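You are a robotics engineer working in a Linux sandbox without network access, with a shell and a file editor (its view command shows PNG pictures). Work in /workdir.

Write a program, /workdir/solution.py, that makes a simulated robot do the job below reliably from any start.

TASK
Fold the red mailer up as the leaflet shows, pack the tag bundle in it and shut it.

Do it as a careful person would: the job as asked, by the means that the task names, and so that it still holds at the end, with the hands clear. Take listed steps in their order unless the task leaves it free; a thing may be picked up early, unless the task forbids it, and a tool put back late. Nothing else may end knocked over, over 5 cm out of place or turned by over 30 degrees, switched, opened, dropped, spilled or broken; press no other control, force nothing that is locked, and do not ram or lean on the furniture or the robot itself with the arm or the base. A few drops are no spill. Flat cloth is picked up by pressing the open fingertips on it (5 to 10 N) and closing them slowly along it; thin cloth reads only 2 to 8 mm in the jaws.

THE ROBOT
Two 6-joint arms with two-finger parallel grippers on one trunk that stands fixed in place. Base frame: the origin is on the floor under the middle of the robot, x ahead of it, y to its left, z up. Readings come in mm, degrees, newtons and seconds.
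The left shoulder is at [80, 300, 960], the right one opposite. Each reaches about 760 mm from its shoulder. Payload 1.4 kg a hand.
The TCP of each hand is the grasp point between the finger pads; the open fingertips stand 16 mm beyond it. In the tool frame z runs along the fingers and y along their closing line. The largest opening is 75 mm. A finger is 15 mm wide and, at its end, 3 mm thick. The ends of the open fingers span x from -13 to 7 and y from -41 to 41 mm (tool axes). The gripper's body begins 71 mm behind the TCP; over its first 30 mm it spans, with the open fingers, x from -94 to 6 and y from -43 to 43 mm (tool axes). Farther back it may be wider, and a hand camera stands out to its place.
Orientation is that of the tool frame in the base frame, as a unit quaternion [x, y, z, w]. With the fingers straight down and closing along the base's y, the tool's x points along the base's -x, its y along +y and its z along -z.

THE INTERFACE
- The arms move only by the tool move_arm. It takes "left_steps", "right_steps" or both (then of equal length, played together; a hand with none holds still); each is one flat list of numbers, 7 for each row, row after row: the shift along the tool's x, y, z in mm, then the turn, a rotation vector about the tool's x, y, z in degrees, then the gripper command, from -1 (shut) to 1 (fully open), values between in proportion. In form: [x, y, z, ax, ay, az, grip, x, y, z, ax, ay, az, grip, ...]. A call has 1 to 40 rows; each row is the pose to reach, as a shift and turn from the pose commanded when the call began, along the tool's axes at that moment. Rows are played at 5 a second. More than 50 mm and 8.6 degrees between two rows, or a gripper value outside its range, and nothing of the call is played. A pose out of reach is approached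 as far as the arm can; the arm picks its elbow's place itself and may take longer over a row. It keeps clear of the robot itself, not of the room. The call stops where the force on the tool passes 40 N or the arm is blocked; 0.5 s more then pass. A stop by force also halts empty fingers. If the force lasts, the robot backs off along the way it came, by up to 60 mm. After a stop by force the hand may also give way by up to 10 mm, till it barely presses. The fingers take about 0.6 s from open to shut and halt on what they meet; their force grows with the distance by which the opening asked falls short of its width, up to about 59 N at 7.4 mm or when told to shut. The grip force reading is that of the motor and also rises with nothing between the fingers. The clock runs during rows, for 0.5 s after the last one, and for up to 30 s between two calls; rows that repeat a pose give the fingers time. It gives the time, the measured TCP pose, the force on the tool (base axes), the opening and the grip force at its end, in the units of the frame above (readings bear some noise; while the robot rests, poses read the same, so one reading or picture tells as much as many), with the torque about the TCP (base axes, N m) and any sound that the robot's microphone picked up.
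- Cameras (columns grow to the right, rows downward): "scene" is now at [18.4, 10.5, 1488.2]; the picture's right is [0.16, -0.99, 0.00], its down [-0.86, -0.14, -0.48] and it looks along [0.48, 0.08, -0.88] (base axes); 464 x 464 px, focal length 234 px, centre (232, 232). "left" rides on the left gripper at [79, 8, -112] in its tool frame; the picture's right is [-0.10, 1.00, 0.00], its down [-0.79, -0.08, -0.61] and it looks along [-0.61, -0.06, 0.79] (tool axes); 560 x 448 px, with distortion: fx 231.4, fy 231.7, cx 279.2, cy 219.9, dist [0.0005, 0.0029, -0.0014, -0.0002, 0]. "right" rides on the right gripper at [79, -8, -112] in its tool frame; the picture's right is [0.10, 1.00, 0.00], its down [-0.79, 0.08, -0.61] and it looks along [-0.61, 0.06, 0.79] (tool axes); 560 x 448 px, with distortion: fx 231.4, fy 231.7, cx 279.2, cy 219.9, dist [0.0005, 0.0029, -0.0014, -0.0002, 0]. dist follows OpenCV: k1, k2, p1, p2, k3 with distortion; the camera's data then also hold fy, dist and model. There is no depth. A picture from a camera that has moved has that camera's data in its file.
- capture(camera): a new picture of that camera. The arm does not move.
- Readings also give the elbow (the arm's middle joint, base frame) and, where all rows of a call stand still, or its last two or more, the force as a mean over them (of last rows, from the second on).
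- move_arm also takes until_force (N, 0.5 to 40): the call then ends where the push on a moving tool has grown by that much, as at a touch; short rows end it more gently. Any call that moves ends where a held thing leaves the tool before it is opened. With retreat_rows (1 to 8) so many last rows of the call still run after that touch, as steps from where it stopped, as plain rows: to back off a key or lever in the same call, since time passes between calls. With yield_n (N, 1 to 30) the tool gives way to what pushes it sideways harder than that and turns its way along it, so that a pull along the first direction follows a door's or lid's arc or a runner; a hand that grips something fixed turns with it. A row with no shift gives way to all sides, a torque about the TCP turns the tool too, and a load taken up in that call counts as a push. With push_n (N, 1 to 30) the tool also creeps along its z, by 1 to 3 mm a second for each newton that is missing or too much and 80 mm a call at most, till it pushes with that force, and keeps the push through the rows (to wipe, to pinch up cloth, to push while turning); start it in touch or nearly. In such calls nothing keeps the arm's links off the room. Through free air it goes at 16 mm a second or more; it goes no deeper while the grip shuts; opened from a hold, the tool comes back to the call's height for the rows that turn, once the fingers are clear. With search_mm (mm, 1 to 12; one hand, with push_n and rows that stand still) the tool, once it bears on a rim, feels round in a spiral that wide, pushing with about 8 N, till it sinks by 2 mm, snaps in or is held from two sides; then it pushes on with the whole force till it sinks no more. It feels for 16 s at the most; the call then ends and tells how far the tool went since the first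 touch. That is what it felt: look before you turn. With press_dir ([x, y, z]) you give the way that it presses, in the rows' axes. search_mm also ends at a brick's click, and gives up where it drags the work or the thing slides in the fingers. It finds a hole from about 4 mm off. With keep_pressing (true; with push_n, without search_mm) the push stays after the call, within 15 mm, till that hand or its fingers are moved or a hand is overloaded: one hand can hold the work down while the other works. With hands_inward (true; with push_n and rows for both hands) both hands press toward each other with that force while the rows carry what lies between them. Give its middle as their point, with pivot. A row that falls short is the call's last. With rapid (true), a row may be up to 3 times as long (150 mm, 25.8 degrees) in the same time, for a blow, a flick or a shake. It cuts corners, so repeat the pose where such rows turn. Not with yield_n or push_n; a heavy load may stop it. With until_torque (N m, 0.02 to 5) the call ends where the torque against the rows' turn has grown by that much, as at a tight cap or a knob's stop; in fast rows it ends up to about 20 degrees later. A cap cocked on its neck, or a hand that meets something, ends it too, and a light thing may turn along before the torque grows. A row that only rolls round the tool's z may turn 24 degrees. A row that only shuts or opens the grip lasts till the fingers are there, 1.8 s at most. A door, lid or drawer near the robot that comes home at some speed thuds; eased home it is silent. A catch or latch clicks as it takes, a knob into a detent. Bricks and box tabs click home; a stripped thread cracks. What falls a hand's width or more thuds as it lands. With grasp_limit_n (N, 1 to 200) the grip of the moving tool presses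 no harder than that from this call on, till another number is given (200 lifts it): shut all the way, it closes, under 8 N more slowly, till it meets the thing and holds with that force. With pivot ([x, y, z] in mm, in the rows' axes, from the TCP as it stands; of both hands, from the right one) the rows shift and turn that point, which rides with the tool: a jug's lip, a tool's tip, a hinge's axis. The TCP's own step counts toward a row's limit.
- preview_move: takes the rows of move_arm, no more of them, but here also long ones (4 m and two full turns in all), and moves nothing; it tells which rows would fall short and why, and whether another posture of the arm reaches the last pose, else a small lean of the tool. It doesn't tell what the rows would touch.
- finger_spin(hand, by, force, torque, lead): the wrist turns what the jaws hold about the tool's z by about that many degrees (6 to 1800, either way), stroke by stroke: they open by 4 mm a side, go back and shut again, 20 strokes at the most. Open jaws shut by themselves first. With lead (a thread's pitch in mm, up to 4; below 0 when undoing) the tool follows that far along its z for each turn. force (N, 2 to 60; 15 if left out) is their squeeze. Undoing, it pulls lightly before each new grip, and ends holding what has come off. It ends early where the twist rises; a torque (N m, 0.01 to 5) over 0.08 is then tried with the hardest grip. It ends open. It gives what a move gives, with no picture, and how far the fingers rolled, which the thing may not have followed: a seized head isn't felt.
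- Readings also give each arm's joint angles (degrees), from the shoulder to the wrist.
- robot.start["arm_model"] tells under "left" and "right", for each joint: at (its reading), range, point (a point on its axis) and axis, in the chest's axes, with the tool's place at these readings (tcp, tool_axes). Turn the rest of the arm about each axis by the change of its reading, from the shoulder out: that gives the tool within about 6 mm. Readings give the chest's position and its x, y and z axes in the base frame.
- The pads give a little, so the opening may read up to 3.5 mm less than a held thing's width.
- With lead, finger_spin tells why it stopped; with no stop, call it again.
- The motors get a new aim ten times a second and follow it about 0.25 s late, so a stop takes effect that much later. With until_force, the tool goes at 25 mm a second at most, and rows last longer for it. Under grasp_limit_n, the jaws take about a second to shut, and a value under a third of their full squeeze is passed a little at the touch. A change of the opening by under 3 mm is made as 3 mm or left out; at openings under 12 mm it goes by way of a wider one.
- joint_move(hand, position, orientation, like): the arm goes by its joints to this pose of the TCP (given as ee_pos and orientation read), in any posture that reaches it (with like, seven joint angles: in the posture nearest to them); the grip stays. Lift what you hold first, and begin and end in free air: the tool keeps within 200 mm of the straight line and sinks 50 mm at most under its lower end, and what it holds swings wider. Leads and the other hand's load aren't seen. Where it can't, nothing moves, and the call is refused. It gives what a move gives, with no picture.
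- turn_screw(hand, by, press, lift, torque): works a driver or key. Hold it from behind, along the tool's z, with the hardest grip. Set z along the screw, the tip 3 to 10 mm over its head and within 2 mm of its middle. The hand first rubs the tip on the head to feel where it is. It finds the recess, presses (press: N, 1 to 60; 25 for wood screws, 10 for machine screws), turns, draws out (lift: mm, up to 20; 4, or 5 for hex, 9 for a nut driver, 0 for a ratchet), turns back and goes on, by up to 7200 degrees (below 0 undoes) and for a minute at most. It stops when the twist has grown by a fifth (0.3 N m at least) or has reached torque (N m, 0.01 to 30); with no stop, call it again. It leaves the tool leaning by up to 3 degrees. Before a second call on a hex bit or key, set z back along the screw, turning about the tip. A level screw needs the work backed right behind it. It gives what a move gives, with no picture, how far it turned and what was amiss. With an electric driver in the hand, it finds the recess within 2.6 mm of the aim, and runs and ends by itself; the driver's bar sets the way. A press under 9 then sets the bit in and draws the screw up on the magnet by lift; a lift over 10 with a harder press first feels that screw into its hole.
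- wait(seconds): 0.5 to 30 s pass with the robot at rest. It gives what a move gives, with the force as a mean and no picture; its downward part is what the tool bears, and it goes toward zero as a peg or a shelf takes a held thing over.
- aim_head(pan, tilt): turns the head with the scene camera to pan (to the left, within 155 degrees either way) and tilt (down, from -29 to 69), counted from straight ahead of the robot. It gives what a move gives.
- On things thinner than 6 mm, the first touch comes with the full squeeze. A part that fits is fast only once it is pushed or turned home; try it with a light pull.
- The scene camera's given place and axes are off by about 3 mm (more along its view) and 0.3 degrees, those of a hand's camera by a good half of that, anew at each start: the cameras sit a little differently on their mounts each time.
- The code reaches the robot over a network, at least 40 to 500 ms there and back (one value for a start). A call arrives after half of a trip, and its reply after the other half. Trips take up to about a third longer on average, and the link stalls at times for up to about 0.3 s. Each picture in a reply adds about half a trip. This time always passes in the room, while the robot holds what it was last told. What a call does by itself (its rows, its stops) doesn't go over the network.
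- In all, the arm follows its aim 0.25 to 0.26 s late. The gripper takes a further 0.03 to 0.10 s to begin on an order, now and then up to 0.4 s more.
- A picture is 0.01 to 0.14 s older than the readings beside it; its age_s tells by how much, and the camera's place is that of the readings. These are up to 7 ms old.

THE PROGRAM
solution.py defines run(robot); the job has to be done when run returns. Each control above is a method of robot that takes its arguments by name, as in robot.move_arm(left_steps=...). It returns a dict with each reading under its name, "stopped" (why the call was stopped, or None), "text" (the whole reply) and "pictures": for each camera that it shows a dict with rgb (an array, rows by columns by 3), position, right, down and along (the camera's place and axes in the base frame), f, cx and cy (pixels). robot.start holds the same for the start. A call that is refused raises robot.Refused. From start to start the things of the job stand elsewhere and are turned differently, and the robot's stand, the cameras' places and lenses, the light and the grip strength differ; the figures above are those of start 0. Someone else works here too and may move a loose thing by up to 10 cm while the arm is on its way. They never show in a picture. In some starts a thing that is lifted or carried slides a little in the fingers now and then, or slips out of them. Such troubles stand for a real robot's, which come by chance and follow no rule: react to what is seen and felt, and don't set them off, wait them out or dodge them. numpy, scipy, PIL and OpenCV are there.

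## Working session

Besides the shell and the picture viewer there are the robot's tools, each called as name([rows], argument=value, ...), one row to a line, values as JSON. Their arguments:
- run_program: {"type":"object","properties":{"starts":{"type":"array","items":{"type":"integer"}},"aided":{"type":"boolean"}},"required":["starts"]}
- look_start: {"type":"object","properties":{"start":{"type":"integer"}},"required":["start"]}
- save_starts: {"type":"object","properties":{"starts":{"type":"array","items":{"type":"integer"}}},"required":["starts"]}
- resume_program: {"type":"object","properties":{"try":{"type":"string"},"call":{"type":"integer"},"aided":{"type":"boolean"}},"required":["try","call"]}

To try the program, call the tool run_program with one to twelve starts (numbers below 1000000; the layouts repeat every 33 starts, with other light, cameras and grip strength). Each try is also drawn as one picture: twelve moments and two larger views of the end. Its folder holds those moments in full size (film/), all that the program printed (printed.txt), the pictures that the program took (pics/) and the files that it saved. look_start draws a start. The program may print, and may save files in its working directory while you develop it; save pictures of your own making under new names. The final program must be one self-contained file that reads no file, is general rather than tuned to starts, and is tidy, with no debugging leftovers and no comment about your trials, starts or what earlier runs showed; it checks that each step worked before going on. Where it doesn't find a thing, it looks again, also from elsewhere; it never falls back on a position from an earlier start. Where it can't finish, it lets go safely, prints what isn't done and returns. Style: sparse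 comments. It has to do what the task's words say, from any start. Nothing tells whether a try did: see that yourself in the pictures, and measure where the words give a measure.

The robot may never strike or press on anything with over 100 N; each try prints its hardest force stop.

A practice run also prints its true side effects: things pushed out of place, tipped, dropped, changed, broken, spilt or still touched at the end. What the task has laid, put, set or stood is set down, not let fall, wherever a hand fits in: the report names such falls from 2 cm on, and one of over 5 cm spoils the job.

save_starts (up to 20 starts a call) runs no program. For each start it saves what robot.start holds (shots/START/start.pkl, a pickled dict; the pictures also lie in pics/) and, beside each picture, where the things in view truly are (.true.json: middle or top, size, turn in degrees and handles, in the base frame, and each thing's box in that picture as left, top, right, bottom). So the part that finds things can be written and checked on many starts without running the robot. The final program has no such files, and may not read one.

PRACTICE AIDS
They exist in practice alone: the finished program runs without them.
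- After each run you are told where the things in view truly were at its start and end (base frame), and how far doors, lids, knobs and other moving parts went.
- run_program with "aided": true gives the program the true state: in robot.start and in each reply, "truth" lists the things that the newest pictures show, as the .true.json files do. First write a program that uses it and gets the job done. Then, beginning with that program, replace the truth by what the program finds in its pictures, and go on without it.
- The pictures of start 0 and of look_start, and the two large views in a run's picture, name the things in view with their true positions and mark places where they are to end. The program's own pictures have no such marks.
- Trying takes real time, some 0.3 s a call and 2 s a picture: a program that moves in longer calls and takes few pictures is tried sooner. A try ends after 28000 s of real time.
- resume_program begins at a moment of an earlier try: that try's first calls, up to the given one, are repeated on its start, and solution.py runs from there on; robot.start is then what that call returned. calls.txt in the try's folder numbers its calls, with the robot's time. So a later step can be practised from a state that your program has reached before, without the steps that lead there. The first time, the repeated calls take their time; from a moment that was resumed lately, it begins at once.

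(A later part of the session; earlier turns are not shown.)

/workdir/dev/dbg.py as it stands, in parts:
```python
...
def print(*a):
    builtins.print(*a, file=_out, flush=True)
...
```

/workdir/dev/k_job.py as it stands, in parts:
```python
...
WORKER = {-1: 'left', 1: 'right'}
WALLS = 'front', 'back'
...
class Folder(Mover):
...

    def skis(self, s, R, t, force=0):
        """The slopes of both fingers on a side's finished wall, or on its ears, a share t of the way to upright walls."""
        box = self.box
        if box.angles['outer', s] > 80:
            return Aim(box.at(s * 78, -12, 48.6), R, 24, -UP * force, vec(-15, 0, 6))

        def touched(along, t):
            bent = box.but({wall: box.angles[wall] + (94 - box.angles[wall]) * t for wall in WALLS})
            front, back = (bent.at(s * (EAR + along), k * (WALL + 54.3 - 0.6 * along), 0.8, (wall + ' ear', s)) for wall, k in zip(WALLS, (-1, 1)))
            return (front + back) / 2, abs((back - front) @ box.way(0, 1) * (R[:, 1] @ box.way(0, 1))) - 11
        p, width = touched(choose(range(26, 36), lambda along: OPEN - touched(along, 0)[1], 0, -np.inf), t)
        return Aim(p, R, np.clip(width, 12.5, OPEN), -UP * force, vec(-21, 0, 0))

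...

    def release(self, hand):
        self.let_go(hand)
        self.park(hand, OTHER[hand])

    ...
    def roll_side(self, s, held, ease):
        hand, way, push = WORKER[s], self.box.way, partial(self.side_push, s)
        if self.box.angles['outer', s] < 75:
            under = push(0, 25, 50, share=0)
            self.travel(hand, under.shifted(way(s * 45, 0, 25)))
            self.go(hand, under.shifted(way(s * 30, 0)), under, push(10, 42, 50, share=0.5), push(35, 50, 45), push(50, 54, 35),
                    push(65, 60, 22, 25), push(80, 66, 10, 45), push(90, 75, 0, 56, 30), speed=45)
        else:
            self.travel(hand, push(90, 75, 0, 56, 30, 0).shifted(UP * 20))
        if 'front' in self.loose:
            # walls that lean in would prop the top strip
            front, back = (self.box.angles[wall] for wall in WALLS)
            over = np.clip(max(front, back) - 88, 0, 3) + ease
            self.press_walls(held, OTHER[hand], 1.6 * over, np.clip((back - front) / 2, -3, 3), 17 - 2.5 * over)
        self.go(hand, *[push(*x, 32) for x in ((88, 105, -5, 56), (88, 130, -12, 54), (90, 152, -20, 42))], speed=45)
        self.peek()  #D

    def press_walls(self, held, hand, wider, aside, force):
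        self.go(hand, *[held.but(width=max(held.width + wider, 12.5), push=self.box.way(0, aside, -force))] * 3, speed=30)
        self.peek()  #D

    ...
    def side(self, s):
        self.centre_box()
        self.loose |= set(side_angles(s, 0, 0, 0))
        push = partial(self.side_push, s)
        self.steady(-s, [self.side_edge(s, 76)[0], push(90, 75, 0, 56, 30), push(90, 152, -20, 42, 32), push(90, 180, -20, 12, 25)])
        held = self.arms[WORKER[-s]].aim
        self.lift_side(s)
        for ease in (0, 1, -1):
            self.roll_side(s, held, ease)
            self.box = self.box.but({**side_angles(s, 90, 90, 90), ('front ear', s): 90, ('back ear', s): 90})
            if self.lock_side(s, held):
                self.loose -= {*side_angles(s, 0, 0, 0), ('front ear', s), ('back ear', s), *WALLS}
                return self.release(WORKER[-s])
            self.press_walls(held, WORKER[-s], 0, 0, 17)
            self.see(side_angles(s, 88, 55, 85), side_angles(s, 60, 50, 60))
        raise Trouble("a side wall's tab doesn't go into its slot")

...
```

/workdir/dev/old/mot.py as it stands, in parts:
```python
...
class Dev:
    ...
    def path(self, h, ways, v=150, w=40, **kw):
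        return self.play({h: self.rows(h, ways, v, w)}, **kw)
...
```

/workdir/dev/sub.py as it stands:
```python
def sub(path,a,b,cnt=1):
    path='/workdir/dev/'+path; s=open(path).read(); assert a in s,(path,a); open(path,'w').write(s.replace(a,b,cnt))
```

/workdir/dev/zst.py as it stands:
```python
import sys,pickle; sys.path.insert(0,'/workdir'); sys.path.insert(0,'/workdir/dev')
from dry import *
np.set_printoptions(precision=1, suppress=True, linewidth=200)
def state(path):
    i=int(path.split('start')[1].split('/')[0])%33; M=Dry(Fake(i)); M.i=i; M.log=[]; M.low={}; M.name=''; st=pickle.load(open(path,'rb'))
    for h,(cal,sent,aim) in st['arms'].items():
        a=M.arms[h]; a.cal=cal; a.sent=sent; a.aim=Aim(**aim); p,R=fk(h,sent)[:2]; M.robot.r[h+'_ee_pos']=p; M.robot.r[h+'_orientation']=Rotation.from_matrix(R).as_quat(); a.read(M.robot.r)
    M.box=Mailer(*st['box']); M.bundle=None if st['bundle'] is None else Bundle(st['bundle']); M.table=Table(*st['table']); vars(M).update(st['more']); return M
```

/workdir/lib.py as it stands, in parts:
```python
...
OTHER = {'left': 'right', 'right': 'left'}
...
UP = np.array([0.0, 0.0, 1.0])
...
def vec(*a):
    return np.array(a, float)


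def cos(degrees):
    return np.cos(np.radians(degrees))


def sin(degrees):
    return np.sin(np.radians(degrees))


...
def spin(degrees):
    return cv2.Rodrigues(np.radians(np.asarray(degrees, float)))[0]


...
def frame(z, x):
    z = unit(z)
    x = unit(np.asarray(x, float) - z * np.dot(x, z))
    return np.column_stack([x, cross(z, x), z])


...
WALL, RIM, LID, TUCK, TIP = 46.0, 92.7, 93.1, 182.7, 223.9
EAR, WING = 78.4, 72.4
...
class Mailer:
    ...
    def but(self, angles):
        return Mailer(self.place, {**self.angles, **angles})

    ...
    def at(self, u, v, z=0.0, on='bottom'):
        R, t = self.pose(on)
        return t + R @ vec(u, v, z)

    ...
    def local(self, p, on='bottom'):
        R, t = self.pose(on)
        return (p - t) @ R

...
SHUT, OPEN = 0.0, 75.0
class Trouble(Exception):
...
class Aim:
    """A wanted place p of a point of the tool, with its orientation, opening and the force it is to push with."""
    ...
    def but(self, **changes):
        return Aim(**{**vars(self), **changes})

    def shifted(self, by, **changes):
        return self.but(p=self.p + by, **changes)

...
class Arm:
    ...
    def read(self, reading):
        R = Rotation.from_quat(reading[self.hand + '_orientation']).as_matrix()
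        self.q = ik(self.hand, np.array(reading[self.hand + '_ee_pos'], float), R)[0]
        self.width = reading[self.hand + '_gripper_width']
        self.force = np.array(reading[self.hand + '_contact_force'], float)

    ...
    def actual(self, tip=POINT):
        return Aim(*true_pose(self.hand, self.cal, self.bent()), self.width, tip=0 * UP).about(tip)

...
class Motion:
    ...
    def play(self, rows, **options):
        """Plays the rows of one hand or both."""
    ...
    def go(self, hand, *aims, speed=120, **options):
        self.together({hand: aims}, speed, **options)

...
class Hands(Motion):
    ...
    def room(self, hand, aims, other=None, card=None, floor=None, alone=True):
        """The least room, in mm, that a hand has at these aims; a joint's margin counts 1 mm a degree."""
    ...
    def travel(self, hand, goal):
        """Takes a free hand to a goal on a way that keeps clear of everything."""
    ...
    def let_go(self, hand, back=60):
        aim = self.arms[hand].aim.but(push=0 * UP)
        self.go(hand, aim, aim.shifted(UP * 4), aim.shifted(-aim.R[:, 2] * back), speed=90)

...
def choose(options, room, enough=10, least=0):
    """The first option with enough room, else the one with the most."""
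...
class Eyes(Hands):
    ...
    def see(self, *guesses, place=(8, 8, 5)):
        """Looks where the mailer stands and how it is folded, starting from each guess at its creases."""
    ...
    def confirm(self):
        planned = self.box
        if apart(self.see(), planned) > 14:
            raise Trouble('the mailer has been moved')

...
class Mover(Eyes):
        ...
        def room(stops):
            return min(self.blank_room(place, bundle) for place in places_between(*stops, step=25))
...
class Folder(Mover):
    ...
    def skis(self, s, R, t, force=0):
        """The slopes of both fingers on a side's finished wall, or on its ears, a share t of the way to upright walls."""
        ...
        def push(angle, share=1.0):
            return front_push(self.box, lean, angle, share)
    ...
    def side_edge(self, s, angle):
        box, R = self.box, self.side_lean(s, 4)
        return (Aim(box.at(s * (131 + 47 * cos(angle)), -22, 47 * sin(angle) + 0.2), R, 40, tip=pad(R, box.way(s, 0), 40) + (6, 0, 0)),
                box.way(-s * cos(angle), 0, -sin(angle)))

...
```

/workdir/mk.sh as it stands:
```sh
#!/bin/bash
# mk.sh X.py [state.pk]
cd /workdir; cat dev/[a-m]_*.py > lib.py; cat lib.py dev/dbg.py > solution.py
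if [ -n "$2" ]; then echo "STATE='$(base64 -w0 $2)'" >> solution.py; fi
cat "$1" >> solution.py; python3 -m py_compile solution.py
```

```bash
cd /workdir && cat runs/096_start10/out.txt | cut -c1-260; for r in 094_start7 094_start9 094_start10 094_start4 094_start14 094_start17 094_start6 094_start13; do echo "## $r"; grep -A14 '^== 5' runs/$r/out.txt | cut -c1-190 | head -9; done
```

```text
 203 main sl [411.  75. -90.] e[0.1 0.3 0. ] 0.96/410 front=58 back=49 lid=-16 Lfe=91 Lbe=89 Rfe=89 Rbe=88
over ['front 58 ear91 along 33.3 h 4.9', 'back 49 ear88 along 31.9 h 4.6'] [-80.8   4.8  51.7] 74.9 73.5 [ 5.   1.3 -3. ] [411.1  74.3 -90.2]
touch ['front 60 ear92 along 31.0 h 1.6', 'back 47 ear90 along 30.3 h 1.1'] [-80.3   5.5  48.7] 74.9 73.5 [ 3.6 -0.  -9.3] [411.1  74.2 -90.1]
0.00 ['front 61 ear92 along 31.2 h 1.8', 'back 46 ear90 along 30.1 h 1.2'] [-80.1   7.   48.6] 74.9 73.5 [  2.6  -0.1 -14.2] [411.1  74.2 -90.1]
0.14 ['front 64 ear92 along 34.7 h 2.6', 'back 52 ear90 along 30.5 h 0.6'] [-78.3   7.1  48.4] 63.3 64.0 [  0.6  -1.1 -16.3] [411.1  74.3 -90.2]
0.29 ['front 64 ear92 along 37.1 h 2.6', 'back 59 ear90 along 30.4 h 0.8'] [-77.7   5.7  48.1] 54.6 54.8 [  1.5  -0.9 -20.5] [411.   74.3 -90.2]
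0.43 ['front 67 ear93 along 38.3 h 2.3', 'back 66 ear90 along 30.1 h 0.7'] [-77.1   4.6  46.7] 45.1 45.8 [  1.3  -1.3 -23.2] [411.1  74.3 -90.2]
0.57 ['front 70 ear94 along 38.7 h 1.9', 'back 74 ear91 along 30.2 h 1.1'] [-76.9   3.2  44.9] 36.0 37.1 [  2.1  -0.3 -23.7] [411.   74.3 -90.2]
0.71 ['front 75 ear94 along 38.9 h 2.0', 'back 81 ear91 along 29.9 h 1.2'] [-76.4   2.8  42.7] 27.6 28.9 [  1.7  -0.6 -23.4] [410.9  74.4 -90.2]
0.86 ['front 79 ear94 along 38.8 h 1.5', 'back 87 ear91 along 29.8 h 1.2'] [-76.7   2.2  40. ] 20.3 21.2 [  2.4   0.6 -24. ] [411.1  74.3 -90.1]
1.00 ['front 84 ear93 along 38.5 h 1.1', 'back 92 ear90 along 30.3 h 1.1'] [-77.5   1.6  36.6] 12.9 14.2 [  3.7  -0.1 -24.4] [411.   74.3 -90.1]
== end call 233 t=399 cpu=1
## 094_start7
== 5 right side wall call 201 t=434 cpu=15
 204 steady sl [410.  76. -89.] e[-0.4 -1.   0. ] 0.96/439 front=57 back=50 lid=-13 Lfe=93 Lbe=91 Ro=0 Rt=-3? Ri=3? Rfe=88 Rbe=91
 208 steady sl [412.  76. -89.] e[ 0.4 -1.4  0.1] 0.97/426 front=78 back=85 lid=-15 Lfe=92/98 Lbe=91/79 Ro=1? Rt=-3? Ri=2? Rfe=86 Rbe=91
 215 lift_side slr [411.  77. -89.] e[ 0.5 -0.8 -0. ] 0.96/551 front=78 back=85 lid=-16 Lfe=92/99 Lbe=81 Ro=-1 Rt=18 Ri=0 Rfe=92 Rbe=91
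 244 attempt s [412.  76. -89.] e[-0.3 -1.   0.3] 0.81/290 lid=-34? Lfe=92 Lbe=83
== 6 left side wall call 244 t=523 cpu=16
 247 steady sr [412.  79. -90.] e[-0.7  1.8 -0.3] 0.78/352 back=75/68 lid=-31/-16 Lo=-2 Lt=10? Li=-9? Lfe=104/93 Lbe=87/83 Ro=90/52 Rt=90/38 Ri=90/74
 251 steady sr [410.  77. -90.] e[-2.1  0.1 -0.4] 0.78/322 front=81/68 back=79/68 lid=-39/-16 Lo=-6/1 Lt=18? Li=-13? Lfe=108/93 Lbe=90/83 Ro=88/56 Rt=90/35 Ri=90/82 Rfe=90/98 Rbe=90/97
 258 lift_side slr [412.  77. -90.] e[-0.6  0.5  0.1] 0.80/483 front=82/68 lid=-21? Lo=-1 Lt=25/19 Li=-1 Lfe=107/93 Lbe=86 Ro=87/58 Rt=90/34 Ri=90/83 Rfe=90/105 Rbe=90/105
## 094_start9
== 5 right side wall call 252 t=403 cpu=19
 255 steady sl [411.  73. -90.] e[-0.4 -0.8  0.1] 0.95/426 front=58 back=48 lid=-4 Lfe=92 Lbe=89 Ro=0 Rt=-1? Ri=2? Rfe=90 Rbe=91
 259 steady sl [419.  74. -85.] e[ 4.7 -2.2  2.4] 0.62/278 front=70 back=72/79 lid=18/-14 Lo=3/10 Lfe=92/88 Lbe=89/81 Lw=0/-7 Ro=14? Rt=-1? Ri=-4? Rfe=90 Rbe=99/91 tilt10
   ! 285 ['left hand out of reach, approached as far as the arm can: row 8 (row 8: joint 4 at its end (1 is at the shoulder); short by 6.0 mm and 0.0 degrees)']
Trouble: the arm stopped: out of reach
    285 take:658 < play:643 < together:680 < go:670 < let_go:843 < release:1443 < side:1729 < attempt:1907 [ 25.6 365.6 195.1 167.7 117.6 149.   31.2  22.1 214.9]
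 290 attempt s [ 408.  125. -105.] e[ 1.1 -2.9 -0.1] 0.93/333 lid=-13? Lfe=92 Lbe=92
 293 centre_box sl [ 406.  128. -104.] e[-1.5 -0.6  0.1] 0.85/374 lid=-10 Lfe=92 Lbe=92 Ri=50/2
 299 centre_box s [411.  78. -91.] e[-0.3  1.2 -0.6] 0.93/373 lid=-17? Lfe=92 Lbe=91?
## 094_start10
== 5 right side wall call 200 t=378 cpu=15
 203 steady sl [411.  75. -90.] e[0.4 0.3 0. ] 0.95/429 front=58 back=49 lid=-16 Lfe=91 Lbe=89 Ro=-0? Rt=-3? Ri=4? Rfe=89 Rbe=88
 207 steady sl [412.  76. -90.] e[-0.2 -0.  -0.1] 0.94/390 front=69 back=92 lid=-16 Lfe=91 Lbe=89 Ro=1 Rt=-4? Ri=4? Rfe=87 Rbe=89
 214 lift_side slr [412.  76. -90.] e[-0.  -0.3 -0.1] 0.95/529 front=69 back=92 lid=-17 Lfe=91 Lbe=98/92 Ro=-0 Rt=20 Ri=5 Rfe=86 Rbe=96/88
 243 attempt s [412.  78. -91.] e[-2.3  2.   0.1] 0.67/249 lid=-48? Lfe=91 Lbe=94?
== 6 left side wall call 243 t=460 cpu=16
 246 steady sr [414.  76. -90.] e[-0.7  0.4  0.3] 0.77/314 back=77/67 lid=-35/-17 Lo=0 Lt=-2? Li=4? Lfe=93 Lbe=90 Ro=90/52 Rt=90/40 Ri=90/73 Rfe=90/79
 250 steady sr [412.  74. -90.] e[-2.8 -1.8  0.1] 0.74/298 front=89/60 back=75/67 lid=-32/-17 Lo=1 Lt=-4? Li=4? Lfe=93 Lbe=89 Ro=91/56 Rt=90/26 Rfe=90/83
 257 lift_side slr [415.  63. -89.] e[0.7 0.7 0.2] 0.82/454 front=90/62 lid=-25/-17 Lo=-1 Lt=5/-0 Li=-5/0 Lfe=95 Lbe=89 Ro=85/72 Rt=90/33 Ri=90/82 Rfe=90/112 Rbe=90/114
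## 094_start4
== 5 right side wall call 239 t=423 cpu=18
 242 steady sl [411.  74. -90.] e[-0.3 -0.5 -0.1] 0.83/381 front=52 back=48 lid=-14 Lfe=97/92 Lbe=91 Ro=-2 Rt=7? Ri=-2? Rfe=92 Rbe=87
 246 steady sl [411.  74. -90.] e[ 0.6 -0.4 -0.1] 0.87/349 front=86 back=88 lid=-16 Lfe=97/103 Lbe=91/86 Ro=-0 Rt=6? Ri=-5? Rfe=93 Rbe=87
 253 lift_side slr [412.  74. -91.] e[ 1.6 -0.8 -0.1] 0.89/467 front=86 back=88 lid=-16 Lfe=97/105 Lbe=91 Ro=-0 Rt=20 Ri=3 Rfe=97/92 Rbe=93/87
   ! 260 ['heard: click']
 266 attempt s [411.  74. -90.] e[ 1.  -0.9  0.5] 0.88/315 lid=-16? Lfe=97 Lbe=91
== 6 left side wall call 266 t=472 cpu=19
 269 steady sr [411.  76. -90.] e[1.2 0.5 0.2] 0.85/376 lid=-17 Lo=1? Lt=1? Li=-1? Lfe=109/93 Lbe=94
 273 steady sr [411.  75. -90.] e[ 1.  -0.5  0.2] 0.83/319 lid=-17 Lo=0? Lt=0? Li=-0? Lfe=109/92 Lbe=91
## 094_start14
== 5 right side wall call 212 t=423 cpu=16
 215 steady sl [412.  76. -90.] e[ 0.7 -0.5  0. ] 0.92/427 front=56 back=48 lid=-15 Lfe=92 Lbe=91 Ro=-0 Rt=-2? Ri=3? Rfe=92 Rbe=91
 219 steady sl [412.  77. -90.] e[ 0.7  0.  -0. ] 0.90/381 front=89 back=88 lid=-16 Lfe=92 Lbe=90 Ro=0 Rt=-0? Ri=1? Rfe=92 Rbe=92
 226 lift_side slr [412.  75. -90.] e[ 1.2 -1.5 -0.1] 0.95/516 front=88 back=89 lid=-17 Lfe=92 Lbe=99/90 Ro=-0 Rt=10/5 Ri=-2/2 Rfe=99/91 Rbe=92
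 233 lift_side slr [412.  75. -90.] e[ 1.1 -1.7 -0. ] 0.96/515 front=87 back=89 lid=-17 Lfe=91 Lbe=96/91 Ro=-1 Rt=19 Ri=5 Rfe=101/91 Rbe=97/91
   ! 240 ['heard: click']
 246 attempt s [412.  77. -90.] e[ 1.  -0.8  0.1] 0.99/351 lid=-17? Lfe=91 Lbe=92
== 6 left side wall call 246 t=489 cpu=17
 249 steady sr [412.  77. -90.] e[ 0.4 -0.   0. ] 0.95/410 lid=-17 Lo=1? Lt=-0? Li=0? Lfe=107/93 Lbe=94/90
## 094_start17
== 5 right side wall call 256 t=449 cpu=19
 259 steady sl [410. 105. -90.] e[ 0.6 -0.9  0.1] 0.94/446 front=57 back=49 lid=-15 Lfe=93 Lbe=89 Ro=-0 Rt=-2? Ri=4? Rfe=92 Rbe=89
 263 steady sl [411. 106. -90.] e[1.4 0.2 0.1] 0.87/373 front=89 back=88 lid=-16 Lfe=92 Lbe=88 Ro=-1 Rt=0? Ri=4? Rfe=94 Rbe=92
 270 lift_side slr [411. 105. -90.] e[ 1.4 -1.9 -0.1] 0.91/475 front=89 back=89 lid=-16 Lfe=92 Lbe=101/88 Ro=-1 Rt=19 Ri=4 Rfe=96/91 Rbe=90
   ! 277 ['heard: click']
 283 attempt s [411. 105. -90.] e[ 1.2 -0.7 -0.3] 0.97/341 lid=-18? Lfe=92 Lbe=91
== 6 left side wall call 283 t=504 cpu=20
 286 steady sr [411. 105. -90.] e[ 1.3 -1.4 -0.1] 0.95/389 lid=-18 Lo=1? Lt=-2? Li=1? Lfe=108/93 Lbe=91
 290 steady sr [410. 105. -90.] e[ 0.8 -1.2 -0.1] 0.91/333 lid=-16 Lo=0? Lt=5? Li=-3? Lfe=101/93 Lbe=88
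## 094_start6
== 5 right side wall call 232 t=472 cpu=21
 235 steady sl [410.  74. -90.] e[ 1.2 -0.5  0. ] 0.88/378 front=56 back=49 lid=-17 Lfe=92 Lbe=87 Ro=-1 Rt=6? Ri=-4? Rfe=89 Rbe=88
 239 steady sl [410.  76. -90.] e[0.6 1.1 0.2] 0.86/353 front=93 back=93 lid=-19 Lfe=92 Lbe=87 Ro=0 Rt=5? Ri=-3? Rfe=94/89 Rbe=90
 246 lift_side slr [410.  75. -90.] e[ 1.4 -0.1 -0.1] 0.91/484 front=93 back=92 lid=-18 Lfe=92 Lbe=96/86 Ro=-0 Rt=5/-1 Ri=-5/-0 Rfe=104/89 Rbe=92
 253 lift_side slr [410.  74. -90.] e[ 1.1 -0.4  0. ] 0.91/484 front=93 back=92 lid=-18 Lfe=92 Lbe=98/85 Ro=-1 Rt=21 Ri=0 Rfe=105/89 Rbe=103/88
   ! 260 ['heard: click']
 266 attempt s [410.  75. -90.] e[ 1.   0.2 -0.2] 0.98/343 lid=-21? Lfe=92 Lbe=91/87
== 6 left side wall call 266 t=540 cpu=22
 269 steady sr [409.  74. -90.] e[ 0.6 -0.7 -0.2] 0.95/392 lid=-19 Lo=1? Lt=1? Li=-1? Lfe=106/92 Lbe=93/87
## 094_start13
== 5 right side wall call 211 t=368 cpu=16
 214 steady sl [413.  77. -90.] e[0.1 0.4 0.1] 0.88/360 front=58 back=48 lid=-14 Lfe=97 Lbe=91 Ro=1 Rt=-1? Ri=-0? Rfe=90 Rbe=89
 218 steady sl [414.  79. -89.] e[1.1 1.8 0.3] 0.97/343 front=85 back=87 lid=-16 Lfe=97 Lbe=91 Ro=-0 Rt=2? Ri=-1? Rfe=88 Rbe=90
 225 lift_side slr [413.  77. -90.] e[ 0.6 -0.5  0.2] 0.97/496 front=85 back=87 lid=-17 Lfe=97 Lbe=101/93 Ro=-1 Rt=20 Ri=4 Rfe=92 Rbe=95/89
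   ! 238 ['heard: click']
 244 attempt s [414.  78. -89.] e[1.8 0.7 0. ] 0.98/348 lid=-16? Lfe=97 Lbe=92/88
== 6 left side wall call 244 t=427 cpu=17
 247 steady sr [413.  78. -89.] e[0.5 0.2 0.1] 0.94/416 lid=-17 Lo=1? Lt=0? Li=-0? Lfe=111/93 Lbe=94/88
 251 steady sr [414.  78. -89.] e[1.5 0.3 0.2] 0.91/359 lid=-18 Lo=0? Lt=-3? Li=3? Lfe=111/93 Lbe=92/88
```

```bash
cd /workdir/dev && cat dry.py 2>/dev/null | head -60; ls; cat > zq.py <<'EOF'
from zst import *
for r in ('4','14','17','6','13','7','9','10'):
    M=state(f'../runs/094_start{r}/state5.pk'); s=-1; hand='left'; push=partial(M.side_push,1); skis=partial(M.skis,s)
    work=[M.side_edge(1,76)[0],push(90,75,0,56,30),push(90,152,-20,42,32),push(90,180,-20,12,25)]
    out=[]
    for tilt in (44,50):
        for turn in (0,-10,-20,10,-30):
            way=M.box.way(-s*cos(turn),sin(turn)); R=frame(way*sin(tilt)-UP*cos(tilt),way)
            a=M.room(hand,[skis(R,0),skis(R,1)],work[0]); b=[M.room('right',[w],skis(R,1),alone=False) for w in work]
            out.append((min(a,*b),tilt,turn,a,b))
    best=max(out,key=lambda x:x[0]); print(r,'best',best[1:3],round(best[0],1),'t0',np.round([out[0][3],*out[0][4]]),'t50',np.round([out[5][3],*out[5][4]]))
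EOF
python3 zq.py
```

```text
import sys,pickle,time,traceback,builtins; sys.path.insert(0,'/workdir')
import lib
from lib import *
np.set_printoptions(precision=0, suppress=True, linewidth=200)
T=pickle.load(open('/workdir/dev/tables.pk','rb')); L=pickle.load(open('/workdir/dev/layouts.pk','rb'))
GN='margin links h1 h2 bodyH bodyL floor card leaflet'.split()
class Fake:
    Refused=KeyError
    def __init__(s,i):
        s.start=pickle.load(open(f'/workdir/shots/{i}/start.pkl','rb')); s.r={k:v for k,v in s.start.items() if k!='pictures'}; s.r['text']='heard: click'; s.n=0; s.rows=0
    def move_arm(s,**kw):
        s.n+=1
        for h in HANDS:
            if h+'_steps' in kw:
                rows=np.array(kw[h+'_steps']).reshape(-1,7); s.rows+=len(rows); prev=np.zeros(7)
                for r in rows:
                    if np.linalg.norm(r[:3]-prev[:3])>50 or np.linalg.norm(rotvec(spin(prev[3:6]).T@spin(r[3:6])))>8.6: raise KeyError(f'row too long {r-prev}')
                    prev=r
                R=Rotation.from_quat(s.r[h+'_orientation']).as_matrix(); s.r[h+'_ee_pos']=np.array(s.r[h+'_ee_pos'])+R@r[:3]; s.r[h+'_orientation']=Rotation.from_matrix(R@spin(r[3:6])).as_quat(); s.r[h+'_gripper_width']=(r[6]+1)*37.5
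        return s.r
    def wait(s,**kw): return s.r
    def joint_move(s,**kw): return s.r
class Dry(Job):
    def __getattr__(s,n):
        if n in('peek','bundled','override'): return lambda *a:None
        raise AttributeError(n)
    def troubled(s): raise
    def skipped(s,k,name): s.name=name; return k>s.stop
    def see(s,*g,place=None):
        if g: s.box=s.box.but(g[s.__dict__.pop('pick',0)])
        return s.box
    def turn_wing(s,k): super().turn_wing(k); s.pick=1
    def look(s,c): return None
    def find_bundle(s): return s.bundle
    def check_hold(s): pass
    def survey(s):
        s.play({h:s.swing(h,a.aim_at(PARK,SHUT)) for h,a in s.arms.items()})
        t=T[s.i]; s.box=Mailer(L[s.i]['m']); s.bundle=Bundle(L[s.i]['b']); r={6:-170,16:-170,26:-270}.get(s.i,round((t[1]+20)/50)*50-20); s.table=Table(t[0],r,r+680,t[3])
    def calibrate(s,n):
        s.park()
        for h in HANDS:
            v=s.viewpoints(h,n,[]); s.log.append(f'v{len(v)}')
            for a in v: s.travel(h,a)
            s.park(h)
    def drag(s,rows,f): s.log.append(f'drag{len(rows)}:{len(list(rows.values())[0])}'); super().drag(rows,f)
    def carry_bundle(s,goal):
        ok=super().carry_bundle(goal)
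        if ok: s.log.append(f'carry{goal.place}')
        return ok
    def play(s,rows,**o):
        for i in range(max(map(len,rows.values()))):
            now={h:rows[h][min(i,len(rows[h])-1)] if h in rows else s.arms[h].aim for h in HANDS}
            if i%2==0 and s.table or s.table and i==max(map(len,rows.values()))-1:
                for h in rows:
                    s.room(h,[now[h]],now[OTHER[h]]); who=next(f.name for f in traceback.extract_stack()[::-1] if f.name not in('play','go','together','travel','park','let_go'))
                    for n,g in zip(GN,s.gaps):
                        if g<(4 if n in('margin','links','bodyH','bodyL') else 2): k=(s.name[:9],who,h[0],n); s.low[k]=min(s.low.get(k,99),g)
        super().play(rows,**o)
def one(i,stop=99):
    M=Dry(Fake(i)); M.i=i; M.log=[]; M.low={}; M.stop=stop; t=time.time()
a_kin.py
b_model.py
c_view.py
d_arm.py
dbg.py
dry.py
e_room.py
edges.pk
edges.py
f_hands.py
fitb.py
fitc.py
g_eyes.py
h_move.py
k_job.py
layouts.pk
layouts.py
m_run.py
mom.py
mosaic.py
off.py
old
ops.py
ortho.py
sub.py
t_flat.py
tables.pk
vis0.py
x1.py
x2.py
x3.py
z1.py
zeval.py
zraw.py
zsee.py
zst.py
ztab.py
4 best (50, -20) 15.5 t0 [ 25. 105.  68.  -4.  -4.] t50 [ 17. 104.  74.  14.  14.]
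14 best (50, 0) 16.6 t0 [ 24. 107.  69.  -0.  -0.] t50 [ 18. 104.  74.  17.  17.]
17 best (50, -10) 15.7 t0 [ 30. 108.  70.   2.   1.] t50 [ 19. 104.  73.  15.  15.]
6 best (50, -10) 17.3 t0 [ 24. 108.  71.   1.   2.] t50 [ 19. 104.  73.  17.  18.]
13 best (50, -20) 20.8 t0 [ 25. 106.  69.   7.   8.] t50 [ 19. 103.  73.  25.  25.]
7 best (50, -20) 12.0 t0 [ 22. 107.  70.  -5.  -5.] t50 [ 19. 104.  73.  11.  11.]
9 best (50, -30) 11.2 t0 [ 24. 108.  70.  -5.  -5.] t50 [ 19. 104.  73.  11.  10.]
10 best (50, -10) 15.3 t0 [ 26. 108.  71.  -1.  -1.] t50 [ 20. 104.  73.  15.  15.]
```

```bash
cd /workdir && cp -r dev/k_job.py dev/old/k_job_094.py && python3 - <<'EOF'
import sys; sys.path.insert(0,'dev')
from sub import sub
src=open('dev/k_job.py').read()
a=src.index('    def skis(self, s, R, t, force=0):'); b=src.index('    def release(self, hand):')
new='''    def skis(self, s, tilt=50, turn=0):
        """The orientation in which the slopes of both fingers lie level across a side of the box."""
        way = self.box.way(-s * cos(turn), sin(turn))
        return frame(way * sin(tilt) - UP * cos(tilt), way)

    def steady(self, s, work):
        """Holds the box down by a finished side wall."""
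        hand = WORKER[s]
        aims = (Aim(self.box.at(s * 78, -12, 48.6), self.skis(s, tilt, turn), 24, tip=vec(-15, 0, 6)) for tilt in (44, 50) for turn in (0, -10, -20, 10, -30))
        aim = choose(aims, lambda aim: min(self.room(hand, [aim], work[0]), self.room(OTHER[hand], work, aim, alone=False)), 14)
        self.travel(hand, aim.shifted(UP * 30))
        self.confirm()
        self.go(hand, aim.shifted(UP * 3), *[aim.but(push=-UP * force) for force in (7, 7, 11, 17)], speed=50)
        self.see()

    def ear_press(self, s, angles, alongs, force=0):
        """The fingers on the top edges of a side's ears, so far along them, with the walls at these angles."""
        box = self.box.but(dict(zip(WALLS, angles)))
        front, back = (box.at(s * (EAR + along), k * (WALL + 54.3 - 0.6 * along), 0.8, (wall + ' ear', s))
                       for wall, k, along in zip(WALLS, (-1, 1), alongs))
        _, span, rise = (back - front) @ box.R
        R = spin(box.way(np.degrees(np.arctan2(rise, max(span, 50))), 0)) @ self.skis(s)
        return Aim((front + back) / 2, R, max(span - 11, SHUT), -UP * force, vec(-21, 0, 0))

    def wall_angles(self):
        return vec(*(self.box.angles[wall] for wall in WALLS))

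    def raise_walls(self, s):
        """Draws the front and back walls upright by the ears of one side, and holds them so."""
        hand, press = WORKER[s], partial(self.ear_press, s)
        for _ in range(4):
            angles = self.wall_angles()
            alongs = choose((vec(a, a) for a in np.arange(26, 36, 0.5)), lambda a: OPEN - press(angles, a).width, 0, -np.inf)
            self.travel(hand, press(angles, alongs).shifted(UP * 30))
            self.confirm()
            self.go(hand, press(angles, alongs).shifted(UP * 3), *[press(angles, alongs, force) for force in (7, 7, 14, 14)], speed=50)
            for goal, force in ((72, 18), (90, 18), (91, 18)):
                ends = np.maximum(angles, goal)
                self.play({hand: [press(a, alongs, force) for a in np.linspace(angles, ends, int((ends - angles).max() / 5) + 2)[1:]]})
                box, tool = self.see(dict(zip(WALLS, ends))), self.arms[hand].actual(vec(-21, 0, 0))
                angles = self.wall_angles()
                alongs = vec(*(s * box.local(tool.p + box.way(0, k * (tool.width + 11) / 2), (wall + ' ear', s))[0] - EAR for wall, k in zip(WALLS, (-1, 1))))
                print('    alongs', alongs, self.box.local(tool.p), tool.width)  #D
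                if angles.min() > 85:
                    return
                if alongs.max() > 40:
                    break
            self.let_go(hand)
            self.see({'front': 60, 'back': 55})
        raise Trouble("the front and back walls don't come upright")

'''
open('dev/k_job.py','w').write(src[:a]+new+src[b:])
sub('dev/k_job.py','''        self.steady(-s, [self.side_edge(s, 76)[0], push(90, 75, 0, 56, 30), push(90, 152, -20, 42, 32), push(90, 180, -20, 12, 25)])
''','''        if 'front' in self.loose:
            self.raise_walls(-s)
        else:
            self.steady(-s, [self.side_edge(s, 76)[0], push(90, 75, 0, 56, 30), push(90, 152, -20, 42, 32), push(90, 180, -20, 12, 25)])
''')
sub('dev/k_job.py','max(held.width + wider, 12.5)','held.width + wider')
EOF
cat > dev/x3.py <<'EOF'
USE_TRUTH=False; ONCE=True; STOP=5; SAVE=False; PEEK=False
def main(M,S):
    for i in range(3):
        M.raise_walls(-1); M.let_go('left'); M.see({'front':60,'back':55})
EOF
./mk.sh dev/x3.py runs/094_start10/state5.pk
```

```text
Traceback (most recent call last):
  File "<stdin>", line 58, in <module>
  File "/workdir/dev/sub.py", line 2, in sub
    path='/workdir/dev/'+path; s=open(path).read(); assert a in s,(path,a); open(path,'w').write(s.replace(a,b,cnt))
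                                 ~~~~^^^^^^
FileNotFoundError: [Errno 2] No such file or directory: '/workdir/dev/dev/k_job.py'
```

resume_program(try="094_start10", call=200, aided=true)

```text
start 10: the program ran to its end; ended at 416 s after 39 calls; force stops 0; side effects: none; picture: runs/097_start10/film.png
truly, at the start (base frame, mm): red mailer middle [424.0, 51.0, 741.0], turned -104.0 degrees; tag bundle middle [559.0, -182.0, 751.0], turned 149.0 degrees; red mailer inside top [427.0, 50.0, 742.0], turned -104.0 degrees; red mailer front wall middle [356.0, 68.0, 741.0], turned to 0.0 degrees (shut 90.0, open 0.0); red mailer right inner wall middle [386.0, -99.0, 741.0], turned to 0.0 degrees (shut 90.0, open 0.0); red mailer left front ear middle [381.0, 163.0, 741.0], turned to -0.0 degrees (shut 90.0, open 0.0); red mailer right wall top middle [392.0, -75.0, 741.0], turned to -0.0 degrees (shut 90.0, open 0.0); red mailer right outer wall middle [398.0, -50.0, 741.0], turned to -0.0 degrees (shut 90.0, open 0.0); red mailer right front ear middle [334.0, -27.0, 741.0], turned to -0.0 degrees (shut 90.0, open 0.0); red mailer left outer wall middle [449.0, 153.0, 741.0], turned to -0.0 degrees (shut 90.0, open 0.0); red mailer right back ear middle [466.0, -60.0, 741.0], turned to 0.0 degrees (shut 90.0, open 0.0); red mailer left wall top middle [455.0, 178.0, 741.0], turned to -0.0 degrees (shut 90.0, open 0.0); red mailer left inner wall middle [461.0, 202.0, 741.0], turned to 0.0 degrees (shut 90.0, open 0.0); red mailer back wall middle [491.0, 35.0, 741.0], turned to -0.0 degrees (shut 90.0, open 0.0); red mailer left back ear middle [513.0, 130.0, 741.0], turned to 0.0 degrees (shut 90.0, open 0.0); red mailer right lid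 wing middle [537.0, -69.0, 741.0], turned to 0.0 degrees (shut 90.0, open 0.0)
truly, at the end (base frame, mm): red mailer middle [413.0, 76.0, 741.0], turned -90.0 degrees; tag bundle middle [559.0, -174.0, 751.0], turned 149.0 degrees; red mailer inside top [417.0, 76.0, 742.0], turned -90.0 degrees; red mailer left back ear middle [450.0, 154.0, 769.0], turned to 88.6 degrees (shut 90.0, open 0.0); red mailer left front ear middle [378.0, 154.0, 768.0], turned to 91.5 degrees (shut 90.0, open 0.0); red mailer left outer wall middle [413.0, 180.0, 741.0], turned to 1.0 degrees (shut 90.0, open 0.0); red mailer left wall top middle [414.0, 206.0, 742.0], turned to 0.0 degrees (shut 90.0, open 0.0); red mailer left lid wing middle [509.0, 164.0, 819.0], turned to 0.1 degrees (shut 90.0, open 0.0); red mailer left inner wall middle [414.0, 231.0, 742.0], turned to -0.0 degrees (shut 90.0, open 0.0); red mailer front wall middle [358.0, 76.0, 763.0], turned to 68.9 degrees (shut 90.0, open 0.0); red mailer back wall middle [468.0, 75.0, 763.0], turned to 66.7 degrees (shut 90.0, open 0.0); red mailer lid middle [507.0, 75.0, 818.0], turned to -18.0 degrees (shut 90.0, open 0.0); red mailer tuck flap middle [550.0, 75.0, 867.0], turned to 1.1 degrees (shut 90.0, open 0.0); red mailer right front ear middle [377.0, -3.0, 768.0], turned to 88.6 degrees (shut 90.0, open 0.0); red mailer right back ear middle [449.0, -4.0, 769.0], turned to 88.1 degrees (shut 90.0, open 0.0); red mailer right lid wing middle [507.0, -14.0, 819.0], turned to 0.1 degrees (shut 90.0, open 0.0)
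truly, parts that move: red mailer front wall turns from 90 (shut) to 0 (open) degrees: 0 at the start, 0 to 90.8 on the way, 68.9 at the end; red mailer right inner wall turns from 90 (shut) to 0 (open) degrees: 0 at the start, 0 to 0.3 on the way, 0.3 at the end; red mailer left front ear turns from 90 (shut) to 0 (open) degrees: -0 at the start, -0 to 93 on the way, 91.5 at the end; red mailer right wall top turns from 90 (shut) to 0 (open) degrees: -0 at the start, -0 to -0 on the way, -0 at the end; red mailer right outer wall turns from 90 (shut) to 0 (open) degrees: -0 at the start, -0 to 0.1 on the way, 0.1 at the end; red mailer right front ear turns from 90 (shut) to 0 (open) degrees: -0 at the start, -0 to 88.6 on the way, 88.6 at the end; red mailer left outer wall turns from 90 (shut) to 0 (open) degrees: -0 at the start, -0 to 1.1 on the way, 1 at the end; red mailer right back ear turns from 90 (shut) to 0 (open) degrees: 0 at the start, 0 to 88.2 on the way, 88.1 at the end
```

```bash
cd /workdir && ./o | cut -c1-200
```

```text
runs/097_start10
 203 raise_walls sl [411.  75. -90.] e[0.3 0.2 0. ] 0.95/441 front=58 back=49 lid=-16 Lfe=91 Lbe=89 Rfe=89 Rbe=88
 207 raise_walls sl [411.  74. -90.] e[ 0.1  0.2 -0.1] 0.95/377 front=68 back=66 lid=-18 Lfe=91 Lbe=89 Rfe=87 Rbe=87
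    alongs [37.6 30.9] [-78.1   4.2  46.6] 45.8
 210 raise_walls sl [411.  75. -90.] e[ 0.4  0.4 -0.1] 0.89/371 front=88 back=92 lid=-18 Lfe=91 Lbe=89 Rfe=94/89 Rbe=91
    alongs [38.7 30.4] [-78.5   2.7  36.1] 11.9
 213 main sl [411.  74. -90.] e[-0.5  0.1  0.1] 0.96/514 front=69 back=66 lid=-18 Lfe=91 Lbe=88 Rfe=90 Rbe=89
 216 raise_walls sl [411.  75. -90.] e[ 0.1  0.6 -0. ] 0.97/426 front=69 back=67 lid=-18 Lfe=91 Lbe=89 Rfe=89 Rbe=89
 220 raise_walls sl [411.  75. -90.] e[-0.1  0.4 -0.1] 0.97/359 front=72 back=70 lid=-19 Lfe=91 Lbe=89 Rfe=87 Rbe=88
    alongs [27.3 26.7] [-78.2   1.1  46.8] 55.3
 223 raise_walls sl [411.  75. -90.] e[-0.1  0.8  0.1] 0.91/353 front=91 back=91 lid=-18 Lfe=91 Lbe=89 Rfe=90 Rbe=89
    alongs [26.9 26.9] [-78.5   0.   39.5] 25.9
 226 main sl [411.  75. -90.] e[-0.4  0.1  0.2] 0.95/507 front=70 back=66 lid=-18 Lfe=91 Lbe=88 Rfe=89 Rbe=89
 229 raise_walls sl [411.  75. -90.] e[-0.2  0.5  0. ] 0.96/419 front=69 back=67 lid=-18 Lfe=91 Lbe=89 Rfe=89 Rbe=88
 233 raise_walls sl [411.  75. -90.] e[-0.5  0.3  0. ] 0.96/357 front=73 back=70 lid=-18 Lfe=91 Lbe=89 Rfe=87 Rbe=88
    alongs [27.5 26.5] [-78.2   1.4  47.2] 54.9
 236 raise_walls sl [411.  76. -90.] e[-0.2  1.2  0.1] 0.91/369 front=90 back=92 lid=-19 Lfe=90 Lbe=89 Rfe=98/89 Rbe=89
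    alongs [28.  26.4] [-78.5   0.4  39.4] 25.2
 239 main sl [410.  74. -90.] e[-0.6 -0.   0.1] 0.95/508 front=70 back=67 lid=-18 Lfe=90 Lbe=88 Rfe=89 Rbe=89
== end call 239 t=415 cpu=2
```

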